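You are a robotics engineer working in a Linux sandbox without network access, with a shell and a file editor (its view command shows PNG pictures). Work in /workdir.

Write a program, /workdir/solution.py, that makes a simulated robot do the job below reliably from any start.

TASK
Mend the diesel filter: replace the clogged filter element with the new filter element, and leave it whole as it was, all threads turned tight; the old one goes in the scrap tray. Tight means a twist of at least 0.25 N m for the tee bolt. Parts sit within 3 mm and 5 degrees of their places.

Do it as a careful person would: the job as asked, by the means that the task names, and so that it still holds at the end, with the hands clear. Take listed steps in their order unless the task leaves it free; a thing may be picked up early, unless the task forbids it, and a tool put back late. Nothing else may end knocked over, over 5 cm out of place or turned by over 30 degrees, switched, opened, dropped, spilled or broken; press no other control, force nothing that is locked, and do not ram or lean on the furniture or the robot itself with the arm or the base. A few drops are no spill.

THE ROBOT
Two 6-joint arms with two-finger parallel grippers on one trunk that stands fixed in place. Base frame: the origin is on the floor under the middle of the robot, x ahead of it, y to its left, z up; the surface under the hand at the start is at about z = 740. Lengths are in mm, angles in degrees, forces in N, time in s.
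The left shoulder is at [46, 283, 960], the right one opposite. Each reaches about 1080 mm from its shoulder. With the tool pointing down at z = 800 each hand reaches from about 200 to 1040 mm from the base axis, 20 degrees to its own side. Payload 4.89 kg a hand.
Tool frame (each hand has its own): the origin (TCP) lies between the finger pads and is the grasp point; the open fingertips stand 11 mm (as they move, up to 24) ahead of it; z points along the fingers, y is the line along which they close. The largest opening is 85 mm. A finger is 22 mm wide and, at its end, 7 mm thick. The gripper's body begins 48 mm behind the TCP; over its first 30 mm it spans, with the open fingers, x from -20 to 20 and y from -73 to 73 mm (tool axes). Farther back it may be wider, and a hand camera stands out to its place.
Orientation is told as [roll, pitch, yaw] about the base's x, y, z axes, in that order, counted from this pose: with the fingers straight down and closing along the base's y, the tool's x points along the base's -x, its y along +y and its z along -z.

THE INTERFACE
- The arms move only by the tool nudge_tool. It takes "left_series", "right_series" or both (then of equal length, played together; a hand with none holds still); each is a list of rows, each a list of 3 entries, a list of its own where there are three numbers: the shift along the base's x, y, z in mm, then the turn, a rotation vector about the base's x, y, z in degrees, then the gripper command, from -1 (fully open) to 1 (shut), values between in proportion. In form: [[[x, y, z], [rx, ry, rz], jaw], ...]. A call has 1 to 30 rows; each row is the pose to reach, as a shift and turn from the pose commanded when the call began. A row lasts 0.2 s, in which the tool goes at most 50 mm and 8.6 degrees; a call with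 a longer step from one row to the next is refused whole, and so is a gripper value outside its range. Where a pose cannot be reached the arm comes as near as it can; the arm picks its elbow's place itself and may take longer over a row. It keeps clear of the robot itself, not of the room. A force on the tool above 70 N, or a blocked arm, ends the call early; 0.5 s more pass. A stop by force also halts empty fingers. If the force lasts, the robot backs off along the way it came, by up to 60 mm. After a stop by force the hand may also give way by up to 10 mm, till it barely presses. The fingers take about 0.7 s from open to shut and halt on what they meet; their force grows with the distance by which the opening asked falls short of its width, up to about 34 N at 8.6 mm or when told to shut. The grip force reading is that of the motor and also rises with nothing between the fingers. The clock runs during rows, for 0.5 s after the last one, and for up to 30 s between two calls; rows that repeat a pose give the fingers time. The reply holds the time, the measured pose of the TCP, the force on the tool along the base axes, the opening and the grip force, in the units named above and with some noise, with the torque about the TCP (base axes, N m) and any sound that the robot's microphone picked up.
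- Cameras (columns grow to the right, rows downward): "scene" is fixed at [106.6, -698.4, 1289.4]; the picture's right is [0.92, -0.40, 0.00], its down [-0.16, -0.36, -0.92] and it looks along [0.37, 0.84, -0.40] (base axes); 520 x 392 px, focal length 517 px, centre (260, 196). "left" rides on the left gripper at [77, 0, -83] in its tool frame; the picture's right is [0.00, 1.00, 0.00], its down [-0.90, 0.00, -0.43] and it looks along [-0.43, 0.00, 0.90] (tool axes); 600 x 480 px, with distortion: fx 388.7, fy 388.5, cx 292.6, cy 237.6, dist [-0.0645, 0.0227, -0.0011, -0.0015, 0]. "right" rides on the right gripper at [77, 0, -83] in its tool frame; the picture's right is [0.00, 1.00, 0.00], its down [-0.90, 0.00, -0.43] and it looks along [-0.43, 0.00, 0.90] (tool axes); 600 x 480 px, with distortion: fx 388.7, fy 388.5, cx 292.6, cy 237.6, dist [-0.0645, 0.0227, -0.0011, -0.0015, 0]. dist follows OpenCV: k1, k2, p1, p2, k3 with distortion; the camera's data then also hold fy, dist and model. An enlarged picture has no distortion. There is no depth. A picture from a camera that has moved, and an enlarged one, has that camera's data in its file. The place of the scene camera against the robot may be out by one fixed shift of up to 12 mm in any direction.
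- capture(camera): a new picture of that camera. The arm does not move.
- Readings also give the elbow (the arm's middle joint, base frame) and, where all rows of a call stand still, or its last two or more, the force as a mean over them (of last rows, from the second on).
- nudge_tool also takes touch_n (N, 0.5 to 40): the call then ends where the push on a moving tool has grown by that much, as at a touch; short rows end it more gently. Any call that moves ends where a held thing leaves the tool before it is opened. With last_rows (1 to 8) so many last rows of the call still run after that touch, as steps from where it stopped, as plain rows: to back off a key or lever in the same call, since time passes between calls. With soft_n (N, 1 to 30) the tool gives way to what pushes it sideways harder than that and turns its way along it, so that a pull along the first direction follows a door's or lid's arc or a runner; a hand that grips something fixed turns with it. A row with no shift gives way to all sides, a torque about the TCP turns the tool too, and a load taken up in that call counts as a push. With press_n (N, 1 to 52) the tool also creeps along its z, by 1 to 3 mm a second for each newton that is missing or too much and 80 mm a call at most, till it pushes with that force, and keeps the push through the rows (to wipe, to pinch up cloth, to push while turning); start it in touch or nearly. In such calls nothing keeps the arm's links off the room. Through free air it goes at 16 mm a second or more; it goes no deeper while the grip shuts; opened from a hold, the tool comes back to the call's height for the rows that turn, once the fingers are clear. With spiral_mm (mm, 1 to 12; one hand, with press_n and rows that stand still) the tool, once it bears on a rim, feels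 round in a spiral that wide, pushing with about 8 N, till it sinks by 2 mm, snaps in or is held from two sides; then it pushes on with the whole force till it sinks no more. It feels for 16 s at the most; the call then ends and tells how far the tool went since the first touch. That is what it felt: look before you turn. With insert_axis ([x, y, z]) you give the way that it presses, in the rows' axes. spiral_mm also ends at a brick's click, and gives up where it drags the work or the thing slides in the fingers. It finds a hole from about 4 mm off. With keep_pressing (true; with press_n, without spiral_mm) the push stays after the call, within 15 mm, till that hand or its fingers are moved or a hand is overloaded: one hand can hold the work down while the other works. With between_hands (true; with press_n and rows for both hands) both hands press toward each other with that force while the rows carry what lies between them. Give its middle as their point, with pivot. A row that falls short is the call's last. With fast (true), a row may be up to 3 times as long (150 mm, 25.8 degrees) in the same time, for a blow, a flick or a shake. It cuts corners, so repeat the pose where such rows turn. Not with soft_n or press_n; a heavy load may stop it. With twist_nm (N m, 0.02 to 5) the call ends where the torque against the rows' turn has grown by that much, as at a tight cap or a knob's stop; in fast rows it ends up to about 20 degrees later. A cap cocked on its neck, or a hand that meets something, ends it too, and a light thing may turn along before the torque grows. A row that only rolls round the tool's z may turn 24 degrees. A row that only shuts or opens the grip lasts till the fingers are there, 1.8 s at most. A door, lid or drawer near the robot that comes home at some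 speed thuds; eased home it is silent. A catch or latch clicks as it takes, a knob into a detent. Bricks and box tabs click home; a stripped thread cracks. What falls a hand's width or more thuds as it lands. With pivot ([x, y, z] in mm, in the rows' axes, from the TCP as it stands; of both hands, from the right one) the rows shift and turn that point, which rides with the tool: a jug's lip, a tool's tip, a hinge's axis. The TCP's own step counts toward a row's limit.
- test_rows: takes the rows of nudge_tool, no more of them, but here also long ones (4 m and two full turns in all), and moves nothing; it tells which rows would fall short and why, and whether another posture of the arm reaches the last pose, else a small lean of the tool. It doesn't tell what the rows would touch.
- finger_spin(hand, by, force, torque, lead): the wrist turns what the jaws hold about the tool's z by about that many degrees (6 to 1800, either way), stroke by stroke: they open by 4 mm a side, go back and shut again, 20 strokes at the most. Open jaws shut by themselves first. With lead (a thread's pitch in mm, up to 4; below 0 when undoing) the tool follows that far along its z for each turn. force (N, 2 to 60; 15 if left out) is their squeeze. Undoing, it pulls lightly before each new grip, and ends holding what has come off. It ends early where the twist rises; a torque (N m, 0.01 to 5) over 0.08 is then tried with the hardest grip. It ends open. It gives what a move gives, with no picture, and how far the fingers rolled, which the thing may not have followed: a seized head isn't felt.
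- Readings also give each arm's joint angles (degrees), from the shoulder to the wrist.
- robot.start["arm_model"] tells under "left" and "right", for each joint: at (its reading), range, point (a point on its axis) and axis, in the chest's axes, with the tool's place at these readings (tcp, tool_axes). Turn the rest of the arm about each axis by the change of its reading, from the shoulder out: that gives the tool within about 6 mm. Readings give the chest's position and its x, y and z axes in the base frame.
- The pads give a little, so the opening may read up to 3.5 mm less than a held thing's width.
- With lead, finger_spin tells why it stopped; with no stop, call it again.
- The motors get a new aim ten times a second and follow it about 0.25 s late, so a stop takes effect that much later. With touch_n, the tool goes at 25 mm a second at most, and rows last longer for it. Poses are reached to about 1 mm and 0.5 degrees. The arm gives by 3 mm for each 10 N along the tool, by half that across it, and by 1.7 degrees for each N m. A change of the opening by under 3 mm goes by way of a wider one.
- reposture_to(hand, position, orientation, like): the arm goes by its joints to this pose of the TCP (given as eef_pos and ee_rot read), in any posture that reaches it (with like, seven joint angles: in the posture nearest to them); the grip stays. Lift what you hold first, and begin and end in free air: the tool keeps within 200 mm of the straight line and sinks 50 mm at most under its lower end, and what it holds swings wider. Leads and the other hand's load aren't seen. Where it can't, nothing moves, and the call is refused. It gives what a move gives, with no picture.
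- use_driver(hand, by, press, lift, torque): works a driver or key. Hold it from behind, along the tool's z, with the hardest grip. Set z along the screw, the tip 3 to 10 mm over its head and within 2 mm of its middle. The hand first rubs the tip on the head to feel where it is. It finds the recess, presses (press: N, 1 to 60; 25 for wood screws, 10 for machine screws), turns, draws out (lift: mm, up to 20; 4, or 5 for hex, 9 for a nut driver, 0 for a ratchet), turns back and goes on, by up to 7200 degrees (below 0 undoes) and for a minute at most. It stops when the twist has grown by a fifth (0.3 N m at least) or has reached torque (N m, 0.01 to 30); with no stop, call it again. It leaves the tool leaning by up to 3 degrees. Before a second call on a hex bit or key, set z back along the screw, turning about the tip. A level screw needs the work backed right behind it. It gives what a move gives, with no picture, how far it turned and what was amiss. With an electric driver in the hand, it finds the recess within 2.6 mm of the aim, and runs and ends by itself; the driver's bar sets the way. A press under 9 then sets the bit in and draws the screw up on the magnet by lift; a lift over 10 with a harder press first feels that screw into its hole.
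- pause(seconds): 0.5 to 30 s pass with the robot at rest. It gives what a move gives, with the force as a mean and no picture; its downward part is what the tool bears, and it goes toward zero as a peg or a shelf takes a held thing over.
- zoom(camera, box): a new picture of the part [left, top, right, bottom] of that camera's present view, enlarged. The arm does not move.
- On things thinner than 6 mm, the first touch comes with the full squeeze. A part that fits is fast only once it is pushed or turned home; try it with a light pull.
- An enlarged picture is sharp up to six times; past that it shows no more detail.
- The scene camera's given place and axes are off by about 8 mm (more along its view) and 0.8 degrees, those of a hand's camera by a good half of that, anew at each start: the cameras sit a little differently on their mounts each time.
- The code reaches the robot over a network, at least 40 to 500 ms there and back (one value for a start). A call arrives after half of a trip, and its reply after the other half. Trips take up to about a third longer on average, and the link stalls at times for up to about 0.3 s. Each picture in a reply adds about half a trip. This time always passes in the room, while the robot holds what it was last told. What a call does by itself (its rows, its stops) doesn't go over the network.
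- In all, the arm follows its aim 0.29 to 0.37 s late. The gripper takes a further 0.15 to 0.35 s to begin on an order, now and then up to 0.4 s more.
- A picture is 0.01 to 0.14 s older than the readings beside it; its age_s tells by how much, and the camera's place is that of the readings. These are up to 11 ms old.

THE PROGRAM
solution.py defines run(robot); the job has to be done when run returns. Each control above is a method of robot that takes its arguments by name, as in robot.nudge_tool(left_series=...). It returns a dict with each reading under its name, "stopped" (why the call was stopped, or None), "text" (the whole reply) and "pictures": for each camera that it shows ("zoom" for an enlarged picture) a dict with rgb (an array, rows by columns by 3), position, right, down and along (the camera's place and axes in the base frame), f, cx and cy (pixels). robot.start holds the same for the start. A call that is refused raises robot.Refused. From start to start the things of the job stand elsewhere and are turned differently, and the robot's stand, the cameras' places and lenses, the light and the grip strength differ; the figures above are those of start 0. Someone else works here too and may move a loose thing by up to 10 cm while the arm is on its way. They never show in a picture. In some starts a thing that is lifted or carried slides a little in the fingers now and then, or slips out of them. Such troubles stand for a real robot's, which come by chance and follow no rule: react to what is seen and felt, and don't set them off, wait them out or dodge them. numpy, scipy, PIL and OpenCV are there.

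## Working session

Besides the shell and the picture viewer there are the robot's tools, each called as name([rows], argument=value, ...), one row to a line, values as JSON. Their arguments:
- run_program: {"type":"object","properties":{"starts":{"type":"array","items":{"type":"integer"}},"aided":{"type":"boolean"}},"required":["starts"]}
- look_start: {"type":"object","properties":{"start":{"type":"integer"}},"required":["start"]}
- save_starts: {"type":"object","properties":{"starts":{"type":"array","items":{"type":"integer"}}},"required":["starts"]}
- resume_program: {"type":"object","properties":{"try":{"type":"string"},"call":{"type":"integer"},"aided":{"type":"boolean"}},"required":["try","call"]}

Start 0 reads:
time: 0.0
left_eef_pos: [506.8, 239.5, 1166.8]
left_ee_rot: [0.0, 0.0, 0.0]
left_ft_force: [0.4, -0.6, 0.3]
left_wrist_torque: [-0.02, 0.03, -0.01]
left_opening: 85.4
left_finger_force: 0.0
left_joint angles: [5.8, -3.8, 0.0, 90.2, 86.4, 90.0, 5.8]
left_elbow: [30.0, 415.4, 1383.9]
right_eef_pos: [527.9, -188.2, 1098.2]
right_ee_rot: [0.0, 0.0, 0.0]
right_ft_force: [0.6, -0.4, 0.2]
right_wrist_torque: [0.0, -0.04, 0.0]
right_opening: 85.3
right_finger_force: 0.0
right_joint angles: [11.5, 2.0, 0.0, 94.4, 96.5, 90.0, 11.5]
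right_elbow: [72.7, -409.0, 1387.3]
chest position: [-0.1, 0.2, 960.1]
chest axes: [[1.0, 0.0, 0.0], [0.0, 1.0, 0.0], [0.0, 0.0, 1.0]]
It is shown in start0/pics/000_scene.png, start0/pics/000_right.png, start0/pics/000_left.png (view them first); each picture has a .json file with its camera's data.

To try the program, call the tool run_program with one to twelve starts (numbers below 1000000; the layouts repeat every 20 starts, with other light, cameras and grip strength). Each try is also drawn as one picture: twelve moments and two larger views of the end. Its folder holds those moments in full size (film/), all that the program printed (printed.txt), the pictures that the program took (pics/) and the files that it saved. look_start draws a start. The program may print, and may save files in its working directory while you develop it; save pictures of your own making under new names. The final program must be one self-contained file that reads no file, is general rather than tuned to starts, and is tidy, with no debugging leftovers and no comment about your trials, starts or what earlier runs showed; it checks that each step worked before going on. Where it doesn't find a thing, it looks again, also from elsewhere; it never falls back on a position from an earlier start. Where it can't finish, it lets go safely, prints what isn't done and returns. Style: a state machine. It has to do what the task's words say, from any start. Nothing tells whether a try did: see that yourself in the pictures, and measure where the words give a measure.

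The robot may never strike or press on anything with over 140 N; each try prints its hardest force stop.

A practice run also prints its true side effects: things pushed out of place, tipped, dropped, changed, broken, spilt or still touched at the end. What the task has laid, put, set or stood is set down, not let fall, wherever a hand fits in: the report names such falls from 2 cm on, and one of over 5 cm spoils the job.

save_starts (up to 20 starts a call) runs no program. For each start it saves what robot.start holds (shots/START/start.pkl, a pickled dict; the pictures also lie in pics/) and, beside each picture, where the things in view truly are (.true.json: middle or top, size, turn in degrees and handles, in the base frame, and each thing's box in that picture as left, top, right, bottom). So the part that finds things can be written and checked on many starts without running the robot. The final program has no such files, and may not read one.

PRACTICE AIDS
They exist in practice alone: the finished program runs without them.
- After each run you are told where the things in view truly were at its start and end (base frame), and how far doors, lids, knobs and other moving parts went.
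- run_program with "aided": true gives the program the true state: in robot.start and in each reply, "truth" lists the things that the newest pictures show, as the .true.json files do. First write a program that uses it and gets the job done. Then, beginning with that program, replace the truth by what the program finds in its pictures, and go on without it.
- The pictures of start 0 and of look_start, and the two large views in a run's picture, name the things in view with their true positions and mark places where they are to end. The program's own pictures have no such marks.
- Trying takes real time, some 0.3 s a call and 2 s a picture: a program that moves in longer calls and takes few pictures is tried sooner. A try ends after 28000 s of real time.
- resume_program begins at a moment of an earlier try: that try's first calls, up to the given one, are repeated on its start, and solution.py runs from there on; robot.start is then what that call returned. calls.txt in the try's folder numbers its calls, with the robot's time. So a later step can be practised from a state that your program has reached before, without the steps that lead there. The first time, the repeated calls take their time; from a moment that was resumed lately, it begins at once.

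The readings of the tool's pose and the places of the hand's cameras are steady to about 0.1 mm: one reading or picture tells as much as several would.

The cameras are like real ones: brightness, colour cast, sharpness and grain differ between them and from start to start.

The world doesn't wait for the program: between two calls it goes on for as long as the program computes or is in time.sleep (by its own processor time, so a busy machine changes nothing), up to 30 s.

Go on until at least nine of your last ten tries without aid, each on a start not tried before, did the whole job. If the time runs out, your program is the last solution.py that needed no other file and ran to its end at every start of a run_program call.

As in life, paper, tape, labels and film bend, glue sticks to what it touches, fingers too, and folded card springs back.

```bash
cd /workdir; ls -laR . | head -50; cat start0/pics/*.json; nproc; python3 -c "import cv2, scipy, numpy; print(cv2.__version__, scipy.__version__, numpy.__version__)"; pip list 2>/dev/null
```

```text
.:
total 16
drwxr-xr-x  4 agent agent 4096 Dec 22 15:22 .
drwxr-xr-x 22 root  root  4096 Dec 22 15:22 ..
drwxr-xr-x  2 agent agent 4096 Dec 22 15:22 pics
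drwxr-xr-x  3 agent agent 4096 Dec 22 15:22 start0

./pics:
total 8
drwxr-xr-x 2 agent agent 4096 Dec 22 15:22 .
drwxr-xr-x 4 agent agent 4096 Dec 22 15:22 ..

./start0:
total 12
drwxr-xr-x 3 agent agent 4096 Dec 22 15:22 .
drwxr-xr-x 4 agent agent 4096 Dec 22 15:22 ..
drwxr-xr-x 2 agent agent 4096 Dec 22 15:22 pics

./start0/pics:
total 1088
drwxr-xr-x 2 agent agent   4096 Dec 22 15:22 .
drwxr-xr-x 3 agent agent   4096 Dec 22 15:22 ..
-rw-r--r-- 1 agent agent    273 Jan  1  1970 000_left.json
-rw-r--r-- 1 agent agent 357729 Jan  1  1970 000_left.png
-rw-r--r-- 1 agent agent    275 Jan  1  1970 000_right.json
-rw-r--r-- 1 agent agent 364378 Jan  1  1970 000_right.png
-rw-r--r-- 1 agent agent    196 Jan  1  1970 000_scene.json
-rw-r--r-- 1 agent agent 367273 Jan  1  1970 000_scene.png
{"position": [429.8, 239.3, 1249.3], "right": [-0.0003, 1.0, 0.0004], "down": [0.9028, 0.0001, 0.4302], "along": [0.4302, 0.0005, -0.9028], "f": 388.7, "cx": 292.6, "cy": 237.6, "fy": 388.5, "dist": [-0.0645, 0.0227, -0.0011, -0.0015, 0], "model": "radial", "age_s": 0.046}{"position": [451.1, -188.9, 1180.7], "right": [-0.0003, 1.0, 0.0008], "down": [0.9028, -0.0001, 0.4301], "along": [0.4301, 0.0007, -0.9028], "f": 388.7, "cx": 292.6, "cy": 237.6, "fy": 388.5, "dist": [-0.0645, 0.0227, -0.0011, -0.0015, 0], "model": "radial", "age_s": 0.053}{"position": [106.6, -698.4, 1289.4], "right": [0.917, -0.3989, 0.0], "down": [-0.1578, -0.3627, -0.9185], "along": [0.3664, 0.8422, -0.3955], "f": 517.4, "cx": 260.0, "cy": 196.0, "age_s": 0.048}2
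4.12.0 1.16.1 2.3.5
```

View /workdir/start0/pics/000_scene.png

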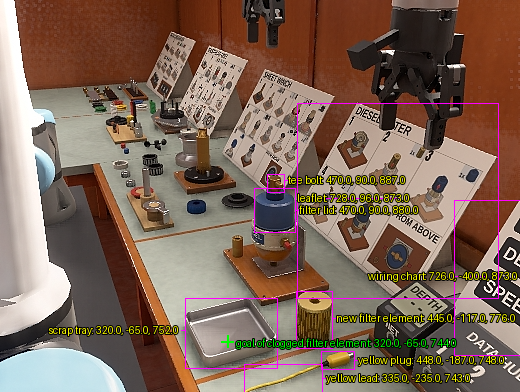

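View /workdir/start0/pics/000_right.png

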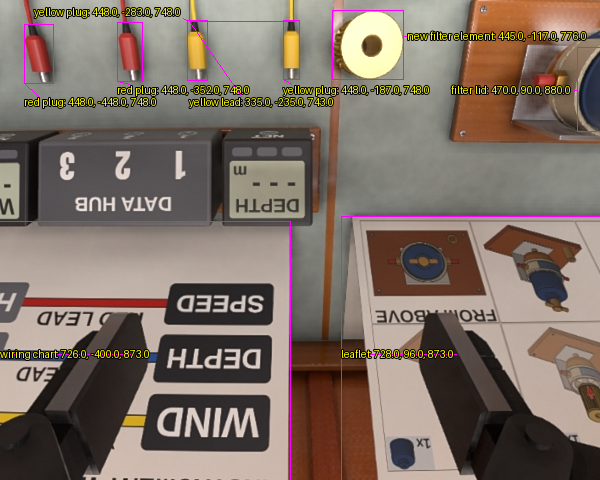

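View /workdir/start0/pics/000_left.png

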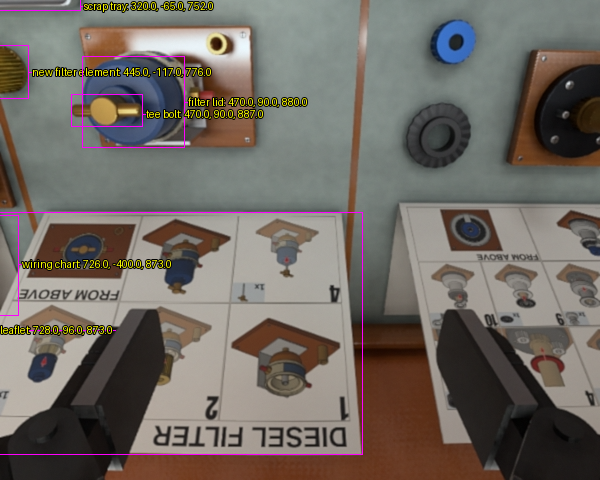

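save_starts(starts=[0,1,2,3,4,5,6,7,8,9,10,11,12,13,14,15,16,17,18,19])

```text
shots/0: start.pkl, pics/000_scene.true.json, pics/000_right.true.json, pics/000_left.true.json
shots/1: start.pkl, pics/000_scene.true.json, pics/000_right.true.json, pics/000_left.true.json
shots/2: start.pkl, pics/000_scene.true.json, pics/000_right.true.json, pics/000_left.true.json
shots/3: start.pkl, pics/000_scene.true.json, pics/000_right.true.json, pics/000_left.true.json
shots/4: start.pkl, pics/000_scene.true.json, pics/000_right.true.json, pics/000_left.true.json
shots/5: start.pkl, pics/000_scene.true.json, pics/000_right.true.json, pics/000_left.true.json
shots/6: start.pkl, pics/000_scene.true.json, pics/000_right.true.json, pics/000_left.true.json
shots/7: start.pkl, pics/000_scene.true.json, pics/000_right.true.json, pics/000_left.true.json
shots/8: start.pkl, pics/000_scene.true.json, pics/000_right.true.json, pics/000_left.true.json
shots/9: start.pkl, pics/000_scene.true.json, pics/000_right.true.json, pics/000_left.true.json
shots/10: start.pkl, pics/000_scene.true.json, pics/000_right.true.json, pics/000_left.true.json
shots/11: start.pkl, pics/000_scene.true.json, pics/000_right.true.json, pics/000_left.true.json
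shots/12: start.pkl, pics/000_scene.true.json, pics/000_right.true.json, pics/000_left.true.json
shots/13: start.pkl, pics/000_scene.true.json, pics/000_right.true.json, pics/000_left.true.json
shots/14: start.pkl, pics/000_scene.true.json, pics/000_right.true.json, pics/000_left.true.json
shots/15: start.pkl, pics/000_scene.true.json, pics/000_right.true.json, pics/000_left.true.json
shots/16: start.pkl, pics/000_scene.true.json, pics/000_right.true.json, pics/000_left.true.json
shots/17: start.pkl, pics/000_scene.true.json, pics/000_right.true.json, pics/000_left.true.json
shots/18: start.pkl, pics/000_scene.true.json, pics/000_right.true.json, pics/000_left.true.json
shots/19: start.pkl, pics/000_scene.true.json, pics/000_right.true.json, pics/000_left.true.json
```

```bash
cd /workdir; ls shots/0 shots/0/pics; for c in scene left right; do cat shots/0/pics/000_$c.true.json; echo; done; python3 -c "
import pickle
s=pickle.load(open('shots/0/start.pkl','rb'))
for k,v in s.items():
    if k!='pictures': print(k,repr(v))
for k,v in s['pictures'].items(): print(k,{a:(b if a!='rgb' else b.shape) for a,b in v.items()})
"
```

```text
shots/0:
pics
start.pkl

shots/0/pics:
000_left.json
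000_left.png
000_left.true.json
000_right.json
000_right.png
000_right.true.json
000_scene.json
000_scene.png
000_scene.true.json
{"time_s": 0.0, "things": [{"name": "new filter element", "centre": [445.0, -117.0, 776.0], "size": [54.0, 54.0, 72.0], "yaw": 174.0, "tilt": 0, "foot_top_z": [740.0, 812.0], "box": [296, 291, 332, 348]}, {"name": "filter lid", "centre": [470.0, 90.0, 880.0], "size": [77.0, 77.0, 72.0], "yaw": -90.0, "tilt": 0, "foot_top_z": [844.0, 916.0], "box": [254, 188, 295, 232]}, {"name": "tee bolt", "centre": [470.0, 90.0, 887.0], "size": [54.0, 22.0, 106.0], "yaw": -90.0, "tilt": 0, "foot_top_z": [834.0, 940.0], "box": [267, 174, 284, 192]}, {"name": "scrap tray", "top": [320.0, -65.0, 744.0], "size": [114.0, 114.0], "yaw": -90.0}, {"name": "yellow plug", "centre": [448.0, -187.0, 748.0], "size": [16.0, 16.0, 55.0], "yaw": -90.0, "tilt": 90, "foot_top_z": [740.0, 756.0], "box": [321, 351, 354, 369]}, {"name": "yellow plug", "centre": [448.0, -283.0, 748.0], "size": [16.0, 16.0, 55.0], "yaw": -90.0, "tilt": 90, "foot_top_z": [740.0, 756.0]}, {"name": "red plug", "centre": [448.0, -352.0, 748.0], "size": [16.0, 16.0, 55.0], "yaw": -90.0, "tilt": 90, "foot_top_z": [740.0, 756.0]}, {"name": "wiring chart", "centre": [726.0, -400.0, 873.0], "size": [420.0, 178.0, 265.0], "yaw": -90.0, "tilt": 0, "foot_top_z": [740.0, 1005.0], "box": [454, 200, 520, 355]}, {"name": "yellow lead", "centre": [335.0, -235.0, 743.0], "corners": [[286.0, -196.0, 742.0], [278.0, -269.0, 742.0], [423.0, -283.0, 748.0], [423.0, -187.0, 748.0]], "top_z": 748.0, "box": [244, 364, 322, 392]}, {"name": "scrap tray", "centre": [320.0, -65.0, 752.0], "size": [120.0, 120.0, 25.0], "yaw": -90.0, "tilt": 0, "foot_top_z": [740.0, 765.0], "box": [185, 298, 277, 368]}, {"name": "leaflet", "centre":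 [728.0, 96.0, 873.0], "size": [420.0, 193.0, 265.0], "yaw": -90.0, "tilt": 0, "foot_top_z": [740.0, 1005.0], "box": [297, 103, 498, 298]}, {"name": "red plug", "centre": [448.0, -448.0, 748.0], "size": [16.0, 16.0, 55.0], "yaw": -90.0, "tilt": 90, "foot_top_z": [740.0, 756.0]}]}
{"time_s": 0.0, "things": [{"name": "new filter element", "centre": [445.0, -117.0, 776.0], "size": [54.0, 54.0, 72.0], "yaw": 174.0, "tilt": 0, "foot_top_z": [740.0, 812.0], "box": [-22, 45, 28, 98]}, {"name": "filter lid", "centre": [470.0, 90.0, 880.0], "size": [77.0, 77.0, 72.0], "yaw": -90.0, "tilt": 0, "foot_top_z": [844.0, 916.0], "box": [82, 56, 184, 147]}, {"name": "tee bolt", "centre": [470.0, 90.0, 887.0], "size": [54.0, 22.0, 106.0], "yaw": -90.0, "tilt": 0, "foot_top_z": [834.0, 940.0], "box": [71, 94, 142, 126]}, {"name": "scrap tray", "top": [320.0, -65.0, 744.0], "size": [114.0, 114.0], "yaw": -90.0}, {"name": "yellow plug", "centre": [448.0, -187.0, 748.0], "size": [16.0, 16.0, 55.0], "yaw": -90.0, "tilt": 90, "foot_top_z": [740.0, 756.0]}, {"name": "yellow plug", "centre": [448.0, -283.0, 748.0], "size": [16.0, 16.0, 55.0], "yaw": -90.0, "tilt": 90, "foot_top_z": [740.0, 756.0]}, {"name": "red plug", "centre": [448.0, -352.0, 748.0], "size": [16.0, 16.0, 55.0], "yaw": -90.0, "tilt": 90, "foot_top_z": [740.0, 756.0]}, {"name": "wiring chart", "centre": [726.0, -400.0, 873.0], "size": [420.0, 178.0, 265.0], "yaw": -90.0, "tilt": 0, "foot_top_z": [740.0, 1005.0], "box": [-23, 215, 18, 315]}, {"name": "yellow lead", "centre": [335.0, -235.0, 743.0], "corners": [[286.0, -196.0, 742.0], [278.0, -269.0, 742.0], [423.0, -283.0, 748.0], [423.0, -187.0, 748.0]], "top_z": 748.0}, {"name": "scrap tray", "centre": [320.0, -65.0, 752.0], "size": [120.0, 120.0, 25.0], "yaw": -90.0, "tilt": 0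, "foot_top_z": [740.0, 765.0], "box": [-21, -14, 80, 10]}, {"name": "leaflet", "centre": [728.0, 96.0, 873.0], "size": [420.0, 193.0, 265.0], "yaw": -90.0, "tilt": 0, "foot_top_z": [740.0, 1005.0], "box": [-23, 212, 362, 454]}, {"name": "red plug", "centre": [448.0, -448.0, 748.0], "size": [16.0, 16.0, 55.0], "yaw": -90.0, "tilt": 90, "foot_top_z": [740.0, 756.0]}]}
{"time_s": 0.0, "things": [{"name": "new filter element", "centre": [445.0, -117.0, 776.0], "size": [54.0, 54.0, 72.0], "yaw": 174.0, "tilt": 0, "foot_top_z": [740.0, 812.0], "box": [332, 10, 403, 79]}, {"name": "filter lid", "centre": [470.0, 90.0, 880.0], "size": [77.0, 77.0, 72.0], "yaw": -90.0, "tilt": 0, "foot_top_z": [844.0, 916.0], "box": [577, 47, 605, 131]}, {"name": "tee bolt", "centre": [470.0, 90.0, 887.0], "size": [54.0, 22.0, 106.0], "yaw": -90.0, "tilt": 0, "foot_top_z": [834.0, 940.0]}, {"name": "scrap tray", "top": [320.0, -65.0, 744.0], "size": [114.0, 114.0], "yaw": -90.0}, {"name": "yellow plug", "centre": [448.0, -187.0, 748.0], "size": [16.0, 16.0, 55.0], "yaw": -90.0, "tilt": 90, "foot_top_z": [740.0, 756.0], "box": [283, 20, 299, 79]}, {"name": "yellow plug", "centre": [448.0, -283.0, 748.0], "size": [16.0, 16.0, 55.0], "yaw": -90.0, "tilt": 90, "foot_top_z": [740.0, 756.0], "box": [187, 20, 207, 80]}, {"name": "red plug", "centre": [448.0, -352.0, 748.0], "size": [16.0, 16.0, 55.0], "yaw": -90.0, "tilt": 90, "foot_top_z": [740.0, 756.0], "box": [117, 22, 142, 81]}, {"name": "wiring chart", "centre": [726.0, -400.0, 873.0], "size": [420.0, 178.0, 265.0], "yaw": -90.0, "tilt": 0, "foot_top_z": [740.0, 1005.0], "box": [-23, 221, 290, 490]}, {"name": "yellow lead", "centre": [335.0, -235.0, 743.0], "corners": [[286.0, -196.0, 742.0], [278.0, -269.0, 742.0], [423.0, -283.0, 748.0], [423.0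, -187.0, 748.0]], "top_z": 748.0, "box": [189, -16, 293, 21]}, {"name": "scrap tray", "centre": [320.0, -65.0, 752.0], "size": [120.0, 120.0, 25.0], "yaw": -90.0, "tilt": 0, "foot_top_z": [740.0, 765.0]}, {"name": "leaflet", "centre": [728.0, 96.0, 873.0], "size": [420.0, 193.0, 265.0], "yaw": -90.0, "tilt": 0, "foot_top_z": [740.0, 1005.0], "box": [341, 216, 606, 490]}, {"name": "red plug", "centre": [448.0, -448.0, 748.0], "size": [16.0, 16.0, 55.0], "yaw": -90.0, "tilt": 90, "foot_top_z": [740.0, 756.0], "box": [24, 24, 53, 83]}]}
stopped None
text 'time: 0.0\nleft_eef_pos: [506.8, 239.5, 1166.8]\nleft_ee_rot: [0.0, 0.0, 0.0]\nleft_ft_force: [0.4, -0.6, 0.3]\nleft_wrist_torque: [-0.02, 0.03, -0.01]\nleft_opening: 85.4\nleft_finger_force: 0.0\nleft_joint angles: [5.8, -3.8, 0.0, 90.2, 86.4, 90.0, 5.8]\nleft_elbow: [30.0, 415.4, 1383.9]\nright_eef_pos: [527.9, -188.2, 1098.2]\nright_ee_rot: [0.0, 0.0, 0.0]\nright_ft_force: [0.6, -0.4, 0.2]\nright_wrist_torque: [0.0, -0.04, 0.0]\nright_opening: 85.3\nright_finger_force: 0.0\nright_joint angles: [11.5, 2.0, 0.0, 94.4, 96.5, 90.0, 11.5]\nright_elbow: [72.7, -409.0, 1387.3]\nchest position: [-0.1, 0.2, 960.1]\nchest axes: [[1.0, 0.0, 0.0], [0.0, 1.0, 0.0], [0.0, 0.0, 1.0]]'
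time 0.0
left_eef_pos [506.8, 239.5, 1166.8]
left_ee_rot [0.0, 0.0, 0.0]
left_ft_force [0.4, -0.6, 0.3]
left_wrist_torque [-0.02, 0.03, -0.01]
left_opening 85.4
left_finger_force 0.0
left_joint angles [5.8, -3.8, 0.0, 90.2, 86.4, 90.0, 5.8]
left_elbow [30.0, 415.4, 1383.9]
right_eef_pos [527.9, -188.2, 1098.2]
right_ee_rot [0.0, 0.0, 0.0]
right_ft_force [0.6, -0.4, 0.2]
right_wrist_torque [0.0, -0.04, 0.0]
right_opening 85.3
right_finger_force 0.0
right_joint angles [11.5, 2.0, 0.0, 94.4, 96.5, 90.0, 11.5]
right_elbow [72.7, -409.0, 1387.3]
chest position [-0.1, 0.2, 960.1]
chest axes [[1.0, 0.0, 0.0], [0.0, 1.0, 0.0], [0.0, 0.0, 1.0]]
arm_model {'left': {'at': [5.84, -3.83, 0.0, 90.19, 86.36, 90.0, 5.84], 'range': [[-170.0, 170.0], [-95.0, 112.0], [0.0, 0.0], [2.0, 164.0], [-66.0, 273.0], [-170.0, 170.0], [-175.0, 175.0]], 'point': [[60.0, 420.0, 0.0], [46.0, 282.7, 0.0], [46.0, 282.7, 0.0], [31.1, 415.9, 424.1], [420.2, 376.1, 448.9], [407.3, 249.8, 448.9], [506.8, 239.6, 348.9]], 'axis': [[0.0, 0.0, -1.0], [0.1018, 0.9948, 0.0], [0.0, 0.0, 0.0], [0.1018, 0.9948, 0.0], [-0.1018, -0.9948, 0.0], [0.9948, -0.1018, 0.0], [0.0, 0.0001, 1.0]], 'slides': [False, False, False, False, False, False, False], 'tcp': [506.8, 239.6, 206.9], 'tool_axes': [[-1.0, 0.0, 0.0], [0.0, 1.0, -0.0001], [0.0, -0.0001, -1.0]]}, 'right': {'at': [11.46, 2.05, 0.0, 94.45, 96.49, 89.97, 11.46], 'range': [[-170.0, 170.0], [-95.0, 112.0], [0.0, 0.0], [2.0, 164.0], [-66.0, 273.0], [-170.0, 170.0], [-175.0, 175.0]], 'point': [[60.0, -420.0, 0.0], [32.6, -284.8, 0.0], [32.6, -284.8, 0.0], [73.5, -410.1, 424.7], [455.2, -332.7, 380.4], [430.0, -208.2, 380.4], [527.9, -188.3, 280.4]], 'axis': [[0.0, 0.0, 1.0], [-0.1988, 0.98, 0.0], [0.0, 0.0, 0.0], [-0.1988, 0.98, 0.0], [0.1988, -0.98, 0.0], [-0.98, -0.1988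, 0.0002], [-0.0003, 0.0005, -1.0]], 'slides': [False, False, False, False, False, False, False], 'tcp': [527.9, -188.3, 138.3], 'tool_axes': [[-1.0, -0.0001, 0.0003], [-0.0001, 1.0, 0.0005], [-0.0003, 0.0005, -1.0]]}}
scene {'position': array([ 106.6, -698.4, 1289.4]), 'right': array([ 0.917 , -0.3989,  0.    ]), 'down': array([-0.1578, -0.3627, -0.9185]), 'along': array([ 0.3664,  0.8422, -0.3955]), 'f': 517.4, 'cx': 260.0, 'cy': 196.0, 'age_s': 0.048, 'rgb': (392, 520, 3)}
right {'position': array([ 451.1, -188.9, 1180.7]), 'right': array([-3.e-04,  1.e+00,  8.e-04]), 'down': array([ 9.028e-01, -1.000e-04,  4.301e-01]), 'along': array([ 4.301e-01,  7.000e-04, -9.028e-01]), 'f': 388.7, 'cx': 292.6, 'cy': 237.6, 'fy': 388.5, 'dist': array([-0.0645,  0.0227, -0.0011, -0.0015,  0.    ]), 'model': 'radial', 'age_s': 0.053, 'rgb': (480, 600, 3)}
left {'position': array([ 429.8,  239.3, 1249.3]), 'right': array([-3.e-04,  1.e+00,  4.e-04]), 'down': array([9.028e-01, 1.000e-04, 4.302e-01]), 'along': array([ 4.302e-01,  5.000e-04, -9.028e-01]), 'f': 388.7, 'cx': 292.6, 'cy': 237.6, 'fy': 388.5, 'dist': array([-0.0645,  0.0227, -0.0011, -0.0015,  0.    ]), 'model': 'radial', 'age_s': 0.046, 'rgb': (480, 600, 3)}
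```

```bash
cd /workdir; python3 -c "
import pickle,json
import numpy as np, cv2
for i in range(20):
    s=pickle.load(open(f'shots/{i}/start.pkl','rb'))
    print(i,s['left_eef_pos'],s['right_eef_pos'],s['left_ee_rot'],s['chest position'])
    seen={}
    for c in ['scene','left','right']:
        t=json.load(open(f'shots/{i}/pics/000_{c}.true.json'))
        t=t if isinstance(t,list) else t.get('things',t)
        for o in t:
            seen.setdefault(o['name'],[o,[]])[1].append(c)
    for n,(o,c) in seen.items():
        if any(w in n for w in ['filter','tee','scrap','leaflet']): print('   ',{k:v for k,v in o.items() if k!='box'},c)
"
```

```text
0 [506.8, 239.5, 1166.8] [527.9, -188.2, 1098.2] [0.0, 0.0, 0.0] [-0.1, 0.2, 960.1]
    {'name': 'new filter element', 'centre': [445.0, -117.0, 776.0], 'size': [54.0, 54.0, 72.0], 'yaw': 174.0, 'tilt': 0, 'foot_top_z': [740.0, 812.0]} ['scene', 'left', 'right']
    {'name': 'filter lid', 'centre': [470.0, 90.0, 880.0], 'size': [77.0, 77.0, 72.0], 'yaw': -90.0, 'tilt': 0, 'foot_top_z': [844.0, 916.0]} ['scene', 'left', 'right']
    {'name': 'tee bolt', 'centre': [470.0, 90.0, 887.0], 'size': [54.0, 22.0, 106.0], 'yaw': -90.0, 'tilt': 0, 'foot_top_z': [834.0, 940.0]} ['scene', 'left', 'right']
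    {'name': 'scrap tray', 'top': [320.0, -65.0, 744.0], 'size': [114.0, 114.0], 'yaw': -90.0} ['scene', 'scene', 'left', 'left', 'right', 'right']
    {'name': 'leaflet', 'centre': [728.0, 96.0, 873.0], 'size': [420.0, 193.0, 265.0], 'yaw': -90.0, 'tilt': 0, 'foot_top_z': [740.0, 1005.0]} ['scene', 'left', 'right']
1 [556.0, 245.8, 1145.9] [531.2, -178.9, 1123.1] [0.0, 0.0, 0.0] [-0.1, 0.1, 959.9]
    {'name': 'new filter element', 'centre': [475.0, -100.0, 776.0], 'size': [54.0, 54.0, 72.0], 'yaw': -171.0, 'tilt': 0, 'foot_top_z': [740.0, 812.0]} ['scene', 'left', 'right']
    {'name': 'filter lid', 'centre': [470.0, 90.0, 880.0], 'size': [77.0, 77.0, 72.0], 'yaw': -90.0, 'tilt': 0, 'foot_top_z': [844.0, 916.0]} ['scene', 'left', 'right']
    {'name': 'tee bolt', 'centre': [470.0, 90.0, 887.0], 'size': [54.0, 22.0, 106.0], 'yaw': -90.0, 'tilt': 0, 'foot_top_z': [834.0, 940.0]} ['scene', 'left', 'right']
    {'name': 'scrap tray', 'top': [320.0, -65.0, 744.0], 'size': [114.0, 114.0], 'yaw': -90.0} ['scene', 'scene', 'left', 'left', 'right', 'right']
    {'name': 'leaflet', 'centre': [697.0, 120.0, 873.0], 'size': [420.0, 193.0, 265.0], 'yaw': -87.0, 'tilt': 0, 'foot_top_z': [740.0, 1005.0]} ['scene', 'left', 'right']
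2 [571.1, 232.3, 1155.2] [524.4, -197.1, 1095.1] [0.0, 0.0, 0.0] [-0.2, 0.1, 959.9]
    {'name': 'new filter element', 'centre': [443.0, -74.0, 776.0], 'size': [54.0, 54.0, 72.0], 'yaw': 107.0, 'tilt': 0, 'foot_top_z': [740.0, 812.0]} ['scene', 'left', 'right']
    {'name': 'filter lid', 'centre': [470.0, 90.0, 880.0], 'size': [77.0, 77.0, 72.0], 'yaw': -90.0, 'tilt': 0, 'foot_top_z': [844.0, 916.0]} ['scene', 'left', 'right']
    {'name': 'tee bolt', 'centre': [470.0, 90.0, 887.0], 'size': [54.0, 22.0, 106.0], 'yaw': -90.0, 'tilt': 0, 'foot_top_z': [834.0, 940.0]} ['scene', 'left', 'right']
    {'name': 'scrap tray', 'top': [320.0, -65.0, 744.0], 'size': [114.0, 114.0], 'yaw': -90.0} ['scene', 'scene', 'left', 'left', 'right', 'right']
    {'name': 'leaflet', 'centre': [695.0, 134.0, 873.0], 'size': [420.0, 193.0, 265.0], 'yaw': -82.0, 'tilt': 0, 'foot_top_z': [740.0, 1005.0]} ['scene', 'left', 'right']
3 [520.9, 311.6, 1178.7] [516.6, -217.5, 1168.8] [0.0, 0.0, 0.0] [0.1, -0.0, 959.9]
    {'name': 'new filter element', 'centre': [668.0, 41.0, 776.0], 'size': [54.0, 54.0, 72.0], 'yaw': -158.0, 'tilt': 0, 'foot_top_z': [740.0, 812.0]} ['scene', 'left', 'right']
    {'name': 'filter lid', 'centre': [570.0, 90.0, 880.0], 'size': [77.0, 77.0, 72.0], 'yaw': -90.0, 'tilt': 0, 'foot_top_z': [844.0, 916.0]} ['scene', 'left', 'right']
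    {'name': 'tee bolt', 'centre': [570.0, 90.0, 887.0], 'size': [54.0, 22.0, 106.0], 'yaw': -90.0, 'tilt': 0, 'foot_top_z': [834.0, 940.0]} ['scene', 'left', 'right']
    {'name': 'scrap tray', 'top': [420.0, -65.0, 744.0], 'size': [114.0, 114.0], 'yaw': -90.0} ['scene', 'left', 'right']
4 [480.7, 288.7, 1137.6] [467.3, -81.7, 1177.3] [0.0, 0.0, 0.0] [-0.0, -0.1, 959.9]
    {'name': 'new filter element', 'centre': [460.0, -67.0, 776.0], 'size': [54.0, 54.0, 72.0], 'yaw': -68.0, 'tilt': 0, 'foot_top_z': [740.0, 812.0]} ['scene', 'left', 'right']
    {'name': 'filter lid', 'centre': [470.0, 140.0, 880.0], 'size': [77.0, 77.0, 72.0], 'yaw': -90.0, 'tilt': 0, 'foot_top_z': [844.0, 916.0]} ['scene', 'left', 'right']
    {'name': 'tee bolt', 'centre': [470.0, 140.0, 887.0], 'size': [54.0, 22.0, 106.0], 'yaw': -90.0, 'tilt': 0, 'foot_top_z': [834.0, 940.0]} ['scene', 'left', 'right']
    {'name': 'scrap tray', 'top': [320.0, -15.0, 744.0], 'size': [114.0, 114.0], 'yaw': -90.0} ['scene', 'left', 'right']
    {'name': 'leaflet', 'centre': [693.0, 185.0, 873.0], 'size': [420.0, 193.0, 265.0], 'yaw': -86.0, 'tilt': 0, 'foot_top_z': [740.0, 1005.0]} ['scene', 'left', 'right']
5 [465.2, 395.2, 1124.3] [473.0, -37.1, 1104.8] [0.0, 0.0, 0.0] [-0.0, -0.1, 960.0]
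    {'name': 'new filter element', 'centre': [559.0, -10.0, 776.0], 'size': [54.0, 54.0, 72.0], 'yaw': -33.0, 'tilt': 0, 'foot_top_z': [740.0, 812.0]} ['scene', 'left', 'right']
    {'name': 'filter lid', 'centre': [570.0, 190.0, 880.0], 'size': [77.0, 77.0, 72.0], 'yaw': -90.0, 'tilt': 0, 'foot_top_z': [844.0, 916.0]} ['scene', 'left', 'right']
    {'name': 'tee bolt', 'centre': [570.0, 190.0, 887.0], 'size': [54.0, 22.0, 106.0], 'yaw': -90.0, 'tilt': 0, 'foot_top_z': [834.0, 940.0]} ['scene', 'left', 'right']
    {'name': 'scrap tray', 'top': [420.0, 35.0, 744.0], 'size': [114.0, 114.0], 'yaw': -90.0} ['scene', 'scene', 'left', 'left', 'right', 'right']
6 [587.8, 284.8, 1129.6] [543.0, -138.7, 1127.3] [0.0, 0.0, 0.0] [0.1, 0.1, 960.0]
    {'name': 'new filter element', 'centre': [566.0, -58.0, 776.0], 'size': [54.0, 54.0, 72.0], 'yaw': 137.0, 'tilt': 0, 'foot_top_z': [740.0, 812.0]} ['scene', 'left', 'right']
    {'name': 'filter lid', 'centre': [570.0, 140.0, 880.0], 'size': [77.0, 77.0, 72.0], 'yaw': -90.0, 'tilt': 0, 'foot_top_z': [844.0, 916.0]} ['scene', 'left', 'right']
    {'name': 'tee bolt', 'centre': [570.0, 140.0, 887.0], 'size': [54.0, 22.0, 106.0], 'yaw': -90.0, 'tilt': 0, 'foot_top_z': [834.0, 940.0]} ['scene', 'left', 'right']
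    {'name': 'scrap tray', 'top': [420.0, -15.0, 744.0], 'size': [114.0, 114.0], 'yaw': -90.0} ['scene', 'scene', 'left', 'left', 'right', 'right']
    {'name': 'leaflet', 'centre': [799.0, 146.0, 873.0], 'size': [420.0, 193.0, 265.0], 'yaw': -95.0, 'tilt': 0, 'foot_top_z': [740.0, 1005.0]} ['scene', 'left', 'right']
7 [546.2, 341.4, 1078.1] [542.7, -140.4, 1155.4] [0.0, 0.0, 0.0] [-0.2, -0.1, 960.2]
    {'name': 'new filter element', 'centre': [554.0, -19.0, 776.0], 'size': [54.0, 54.0, 72.0], 'yaw': 152.0, 'tilt': 0, 'foot_top_z': [740.0, 812.0]} ['scene', 'left', 'right']
    {'name': 'filter lid', 'centre': [520.0, 140.0, 880.0], 'size': [77.0, 77.0, 72.0], 'yaw': -90.0, 'tilt': 0, 'foot_top_z': [844.0, 916.0]} ['scene', 'left', 'right']
    {'name': 'tee bolt', 'centre': [520.0, 140.0, 887.0], 'size': [54.0, 22.0, 106.0], 'yaw': -90.0, 'tilt': 0, 'foot_top_z': [834.0, 940.0]} ['scene', 'left', 'right']
    {'name': 'scrap tray', 'top': [370.0, -15.0, 744.0], 'size': [114.0, 114.0], 'yaw': -90.0} ['scene', 'left', 'right']
    {'name': 'leaflet', 'centre': [728.0, 156.0, 873.0], 'size': [420.0, 193.0, 265.0], 'yaw': -94.0, 'tilt': 0, 'foot_top_z': [740.0, 1005.0]} ['scene', 'scene', 'left', 'left', 'right', 'right']
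8 [514.6, 381.1, 1079.7] [538.0, -157.6, 1079.4] [0.0, 0.0, 0.0] [0.0, -0.1, 960.0]
    {'name': 'new filter element', 'centre': [512.0, -43.0, 776.0], 'size': [54.0, 54.0, 72.0], 'yaw': 173.0, 'tilt': 0, 'foot_top_z': [740.0, 812.0]} ['scene', 'left', 'right']
    {'name': 'filter lid', 'centre': [520.0, 140.0, 880.0], 'size': [77.0, 77.0, 72.0], 'yaw': -90.0, 'tilt': 0, 'foot_top_z': [844.0, 916.0]} ['scene', 'left', 'right']
    {'name': 'tee bolt', 'centre': [520.0, 140.0, 887.0], 'size': [54.0, 22.0, 106.0], 'yaw': -90.0, 'tilt': 0, 'foot_top_z': [834.0, 940.0]} ['scene', 'left', 'right']
    {'name': 'scrap tray', 'top': [370.0, -15.0, 744.0], 'size': [114.0, 114.0], 'yaw': -90.0} ['scene', 'scene', 'left', 'left', 'right', 'right']
9 [478.7, 291.8, 1153.6] [526.9, -190.9, 1108.0] [0.0, 0.0, 0.0] [0.0, 0.0, 959.9]
    {'name': 'new filter element', 'centre': [540.0, -100.0, 776.0], 'size': [54.0, 54.0, 72.0], 'yaw': -32.0, 'tilt': 0, 'foot_top_z': [740.0, 812.0]} ['scene', 'left', 'right']
    {'name': 'filter lid', 'centre': [470.0, 90.0, 880.0], 'size': [77.0, 77.0, 72.0], 'yaw': -90.0, 'tilt': 0, 'foot_top_z': [844.0, 916.0]} ['scene', 'left', 'right']
    {'name': 'tee bolt', 'centre': [470.0, 90.0, 887.0], 'size': [54.0, 22.0, 106.0], 'yaw': -90.0, 'tilt': 0, 'foot_top_z': [834.0, 940.0]} ['scene', 'left', 'right']
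    {'name': 'scrap tray', 'top': [320.0, -65.0, 744.0], 'size': [114.0, 114.0], 'yaw': -90.0} ['scene', 'scene', 'left', 'left', 'right', 'right']
    {'name': 'leaflet', 'centre': [717.0, 125.0, 873.0], 'size': [420.0, 193.0, 265.0], 'yaw': -93.0, 'tilt': 0, 'foot_top_z': [740.0, 1005.0]} ['scene', 'left', 'right']
10 [565.8, 264.8, 1094.1] [573.3, -234.1, 1134.2] [0.0, 0.0, 0.0] [-0.1, -0.1, 960.0]
    {'name': 'new filter element', 'centre': [465.0, -121.0, 776.0], 'size': [54.0, 54.0, 72.0], 'yaw': 107.0, 'tilt': 0, 'foot_top_z': [740.0, 812.0]} ['scene', 'left', 'right']
    {'name': 'filter lid', 'centre': [470.0, 90.0, 880.0], 'size': [77.0, 77.0, 72.0], 'yaw': -90.0, 'tilt': 0, 'foot_top_z': [844.0, 916.0]} ['scene', 'left', 'right']
    {'name': 'tee bolt', 'centre': [470.0, 90.0, 887.0], 'size': [54.0, 22.0, 106.0], 'yaw': -90.0, 'tilt': 0, 'foot_top_z': [834.0, 940.0]} ['scene', 'left', 'right']
    {'name': 'scrap tray', 'top': [320.0, -65.0, 744.0], 'size': [114.0, 114.0], 'yaw': -90.0} ['scene', 'left', 'right']
    {'name': 'leaflet', 'centre': [687.0, 81.0, 873.0], 'size': [420.0, 193.0, 265.0], 'yaw': -91.0, 'tilt': 0, 'foot_top_z': [740.0, 1005.0]} ['scene', 'left', 'right']
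11 [538.7, 154.6, 1103.4] [623.0, -227.2, 1094.6] [0.0, 0.0, 0.0] [-0.1, 0.1, 960.2]
    {'name': 'new filter element', 'centre': [454.0, -124.0, 776.0], 'size': [54.0, 54.0, 72.0], 'yaw': -132.0, 'tilt': 0, 'foot_top_z': [740.0, 812.0]} ['scene', 'left', 'right']
    {'name': 'filter lid', 'centre': [470.0, 40.0, 880.0], 'size': [77.0, 77.0, 72.0], 'yaw': -90.0, 'tilt': 0, 'foot_top_z': [844.0, 916.0]} ['scene', 'left', 'right']
    {'name': 'tee bolt', 'centre': [470.0, 40.0, 887.0], 'size': [54.0, 22.0, 106.0], 'yaw': -90.0, 'tilt': 0, 'foot_top_z': [834.0, 940.0]} ['scene', 'left', 'right']
    {'name': 'scrap tray', 'top': [320.0, -115.0, 744.0], 'size': [114.0, 114.0], 'yaw': -90.0} ['scene', 'left', 'right']
    {'name': 'leaflet', 'centre': [667.0, 89.0, 873.0], 'size': [420.0, 193.0, 265.0], 'yaw': -77.0, 'tilt': 0, 'foot_top_z': [740.0, 1005.0]} ['scene', 'left', 'right']
12 [504.6, 244.0, 1184.6] [570.7, -241.3, 1141.6] [0.0, 0.0, 0.0] [0.1, 0.1, 959.9]
    {'name': 'new filter element', 'centre': [551.0, -93.0, 776.0], 'size': [54.0, 54.0, 72.0], 'yaw': -37.0, 'tilt': 0, 'foot_top_z': [740.0, 812.0]} ['scene', 'left', 'right']
    {'name': 'filter lid', 'centre': [470.0, 90.0, 880.0], 'size': [77.0, 77.0, 72.0], 'yaw': -90.0, 'tilt': 0, 'foot_top_z': [844.0, 916.0]} ['scene', 'left', 'right']
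    {'name': 'tee bolt', 'centre': [470.0, 90.0, 887.0], 'size': [54.0, 22.0, 106.0], 'yaw': -90.0, 'tilt': 0, 'foot_top_z': [834.0, 940.0]} ['scene', 'left', 'right']
    {'name': 'scrap tray', 'top': [320.0, -65.0, 744.0], 'size': [114.0, 114.0], 'yaw': -90.0} ['scene', 'left', 'right']
    {'name': 'leaflet', 'centre': [714.0, 90.0, 873.0], 'size': [420.0, 193.0, 265.0], 'yaw': -90.0, 'tilt': 0, 'foot_top_z': [740.0, 1005.0]} ['scene', 'left', 'right']
13 [626.9, 375.7, 1152.7] [590.2, -200.9, 1107.0] [0.0, 0.0, 0.0] [-0.0, 0.0, 959.7]
    {'name': 'new filter element', 'centre': [549.0, -57.0, 776.0], 'size': [54.0, 54.0, 72.0], 'yaw': -83.0, 'tilt': 0, 'foot_top_z': [740.0, 812.0]} ['scene', 'left', 'right']
    {'name': 'filter lid', 'centre': [470.0, 90.0, 880.0], 'size': [77.0, 77.0, 72.0], 'yaw': -90.0, 'tilt': 0, 'foot_top_z': [844.0, 916.0]} ['scene', 'left', 'right']
    {'name': 'tee bolt', 'centre': [470.0, 90.0, 887.0], 'size': [54.0, 22.0, 106.0], 'yaw': -90.0, 'tilt': 0, 'foot_top_z': [834.0, 940.0]} ['scene', 'left', 'right']
    {'name': 'scrap tray', 'top': [320.0, -65.0, 744.0], 'size': [114.0, 114.0], 'yaw': -90.0} ['scene', 'left', 'right']
    {'name': 'leaflet', 'centre': [714.0, 595.0, 873.0], 'size': [420.0, 193.0, 265.0], 'yaw': -90.0, 'tilt': 0, 'foot_top_z': [740.0, 1005.0]} ['scene', 'scene', 'left', 'left', 'right', 'right']
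14 [606.2, 304.8, 1098.4] [539.0, -153.7, 1161.9] [0.0, 0.0, 0.0] [-0.0, -0.1, 960.0]
    {'name': 'new filter element', 'centre': [467.0, -71.0, 776.0], 'size': [54.0, 54.0, 72.0], 'yaw': -112.0, 'tilt': 0, 'foot_top_z': [740.0, 812.0]} ['scene', 'left', 'right']
    {'name': 'filter lid', 'centre': [470.0, 90.0, 880.0], 'size': [77.0, 77.0, 72.0], 'yaw': -90.0, 'tilt': 0, 'foot_top_z': [844.0, 916.0]} ['scene', 'left', 'right']
    {'name': 'tee bolt', 'centre': [470.0, 90.0, 887.0], 'size': [54.0, 22.0, 106.0], 'yaw': -90.0, 'tilt': 0, 'foot_top_z': [834.0, 940.0]} ['scene', 'left', 'right']
    {'name': 'scrap tray', 'top': [320.0, -65.0, 744.0], 'size': [114.0, 114.0], 'yaw': -90.0} ['scene', 'left', 'right']
    {'name': 'leaflet', 'centre': [693.0, 85.0, 873.0], 'size': [420.0, 193.0, 265.0], 'yaw': -98.0, 'tilt': 0, 'foot_top_z': [740.0, 1005.0]} ['scene', 'scene', 'left', 'left', 'right', 'right']
15 [539.0, 153.7, 1136.3] [544.5, -244.4, 1097.9] [0.0, 0.0, 0.0] [-0.1, 0.2, 959.9]
    {'name': 'new filter element', 'centre': [457.0, -112.0, 776.0], 'size': [54.0, 54.0, 72.0], 'yaw': -64.0, 'tilt': 0, 'foot_top_z': [740.0, 812.0]} ['scene', 'left', 'right']
    {'name': 'filter lid', 'centre': [470.0, 40.0, 880.0], 'size': [77.0, 77.0, 72.0], 'yaw': -90.0, 'tilt': 0, 'foot_top_z': [844.0, 916.0]} ['scene', 'left', 'right']
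    {'name': 'tee bolt', 'centre': [470.0, 40.0, 887.0], 'size': [54.0, 22.0, 106.0], 'yaw': -90.0, 'tilt': 0, 'foot_top_z': [834.0, 940.0]} ['scene', 'left', 'right']
    {'name': 'scrap tray', 'top': [320.0, -115.0, 744.0], 'size': [114.0, 114.0], 'yaw': -90.0} ['scene', 'scene', 'left', 'left', 'right', 'right']
    {'name': 'leaflet', 'centre': [685.0, 48.0, 873.0], 'size': [420.0, 193.0, 265.0], 'yaw': -92.0, 'tilt': 0, 'foot_top_z': [740.0, 1005.0]} ['scene', 'left', 'right']
16 [532.7, 267.8, 1166.6] [465.9, -90.0, 1181.5] [0.0, 0.0, 0.0] [0.0, 0.0, 960.1]
    {'name': 'new filter element', 'centre': [510.0, -70.0, 776.0], 'size': [54.0, 54.0, 72.0], 'yaw': -15.0, 'tilt': 0, 'foot_top_z': [740.0, 812.0]} ['scene', 'left', 'right']
    {'name': 'filter lid', 'centre': [520.0, 140.0, 880.0], 'size': [77.0, 77.0, 72.0], 'yaw': -90.0, 'tilt': 0, 'foot_top_z': [844.0, 916.0]} ['scene', 'left', 'right']
    {'name': 'tee bolt', 'centre': [520.0, 140.0, 887.0], 'size': [54.0, 22.0, 106.0], 'yaw': -90.0, 'tilt': 0, 'foot_top_z': [834.0, 940.0]} ['scene', 'left', 'right']
    {'name': 'scrap tray', 'top': [370.0, -15.0, 744.0], 'size': [114.0, 114.0], 'yaw': -90.0} ['scene', 'left', 'right']
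    {'name': 'leaflet', 'centre': [729.0, 179.0, 873.0], 'size': [420.0, 193.0, 265.0], 'yaw': -83.0, 'tilt': 0, 'foot_top_z': [740.0, 1005.0]} ['scene', 'left', 'right']
17 [581.5, 330.8, 1151.2] [462.3, -107.2, 1178.5] [0.0, 0.0, 0.0] [-0.1, -0.1, 959.7]
    {'name': 'new filter element', 'centre': [557.0, -61.0, 776.0], 'size': [54.0, 54.0, 72.0], 'yaw': 77.0, 'tilt': 0, 'foot_top_z': [740.0, 812.0]} ['scene', 'left', 'right']
    {'name': 'filter lid', 'centre': [470.0, 90.0, 880.0], 'size': [77.0, 77.0, 72.0], 'yaw': -90.0, 'tilt': 0, 'foot_top_z': [844.0, 916.0]} ['scene', 'left', 'right']
    {'name': 'tee bolt', 'centre': [470.0, 90.0, 887.0], 'size': [54.0, 22.0, 106.0], 'yaw': -90.0, 'tilt': 0, 'foot_top_z': [834.0, 940.0]} ['scene', 'left', 'right']
    {'name': 'scrap tray', 'top': [320.0, -65.0, 744.0], 'size': [114.0, 114.0], 'yaw': -90.0} ['scene', 'left', 'right']
    {'name': 'leaflet', 'centre': [714.0, 92.0, 873.0], 'size': [420.0, 193.0, 265.0], 'yaw': -91.0, 'tilt': 0, 'foot_top_z': [740.0, 1005.0]} ['scene', 'scene', 'left', 'left', 'right', 'right']
18 [646.3, 327.2, 1105.1] [525.5, -195.4, 1130.5] [0.0, 0.0, 0.0] [-0.0, 0.1, 960.0]
    {'name': 'new filter element', 'centre': [491.0, -77.0, 776.0], 'size': [54.0, 54.0, 72.0], 'yaw': 58.0, 'tilt': 0, 'foot_top_z': [740.0, 812.0]} ['scene', 'left', 'right']
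    {'name': 'filter lid', 'centre': [470.0, 90.0, 880.0], 'size': [77.0, 77.0, 72.0], 'yaw': -90.0, 'tilt': 0, 'foot_top_z': [844.0, 916.0]} ['scene', 'left', 'right']
    {'name': 'tee bolt', 'centre': [470.0, 90.0, 887.0], 'size': [54.0, 22.0, 106.0], 'yaw': -90.0, 'tilt': 0, 'foot_top_z': [834.0, 940.0]} ['scene', 'left', 'right']
    {'name': 'scrap tray', 'top': [320.0, -65.0, 744.0], 'size': [114.0, 114.0], 'yaw': -90.0} ['scene', 'left', 'right']
    {'name': 'leaflet', 'centre': [709.0, 82.0, 873.0], 'size': [420.0, 193.0, 265.0], 'yaw': -88.0, 'tilt': 0, 'foot_top_z': [740.0, 1005.0]} ['scene', 'scene', 'left', 'left', 'right', 'right']
19 [575.2, 230.3, 1089.0] [541.1, -146.9, 1150.6] [0.0, 0.0, 0.0] [-0.1, 0.0, 960.2]
    {'name': 'new filter element', 'centre': [458.0, -90.0, 776.0], 'size': [54.0, 54.0, 72.0], 'yaw': -8.0, 'tilt': 0, 'foot_top_z': [740.0, 812.0]} ['scene', 'left', 'right']
    {'name': 'filter lid', 'centre': [470.0, 90.0, 880.0], 'size': [77.0, 77.0, 72.0], 'yaw': -90.0, 'tilt': 0, 'foot_top_z': [844.0, 916.0]} ['scene', 'left', 'right']
    {'name': 'tee bolt', 'centre': [470.0, 90.0, 887.0], 'size': [54.0, 22.0, 106.0], 'yaw': -90.0, 'tilt': 0, 'foot_top_z': [834.0, 940.0]} ['scene', 'left', 'right']
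    {'name': 'scrap tray', 'top': [320.0, -65.0, 744.0], 'size': [114.0, 114.0], 'yaw': -90.0} ['scene', 'left', 'right']
    {'name': 'leaflet', 'centre': [662.0, 78.0, 873.0], 'size': [420.0, 193.0, 265.0], 'yaw': -87.0, 'tilt': 0, 'foot_top_z': [740.0, 1005.0]} ['scene', 'left', 'right']
```

```bash
cd /workdir; mkdir -p view dev; cat > dev/mont.py <<'E'
import cv2, numpy as np
def mont(ims, cols, out, labels=None, scale=1.0):
    h=max(i.shape[0] for i in ims); w=max(i.shape[1] for i in ims)
    rows=(len(ims)+cols-1)//cols
    M=np.zeros((rows*h,cols*w,3),np.uint8)
    for k,i in enumerate(ims):
        i=np.ascontiguousarray(i).copy()
        if i.ndim==2: i=cv2.cvtColor(i,cv2.COLOR_GRAY2BGR)
        if labels: cv2.putText(i,str(labels[k]),(5,20),0,0.6,(0,255,0),2)
        M[k//cols*h:k//cols*h+i.shape[0],k%cols*w:k%cols*w+i.shape[1]]=i
    if scale!=1: M=cv2.resize(M,None,fx=scale,fy=scale,interpolation=cv2.INTER_AREA if scale<1 else cv2.INTER_CUBIC)
    cv2.imwrite(out,M)
if __name__=='__main__':
    import sys
    out=sys.argv[1]; cols=int(sys.argv[2]); sc=float(sys.argv[3]); fs=sys.argv[4:]
    mont([cv2.imread(f) for f in fs],cols,out,[f.replace('shots/','').replace('pics/','').replace('.png','')[-24:] for f in fs],sc)
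E
python3 dev/mont.py view/a.png 3 1 shots/{1,2,3,4,5,6,7,8,9}/pics/000_scene.png
python3 dev/mont.py view/b.png 3 1 shots/{10,11,12,13,14,15,16,17,18,19}/pics/000_scene.png
```

```text
(no output)
```

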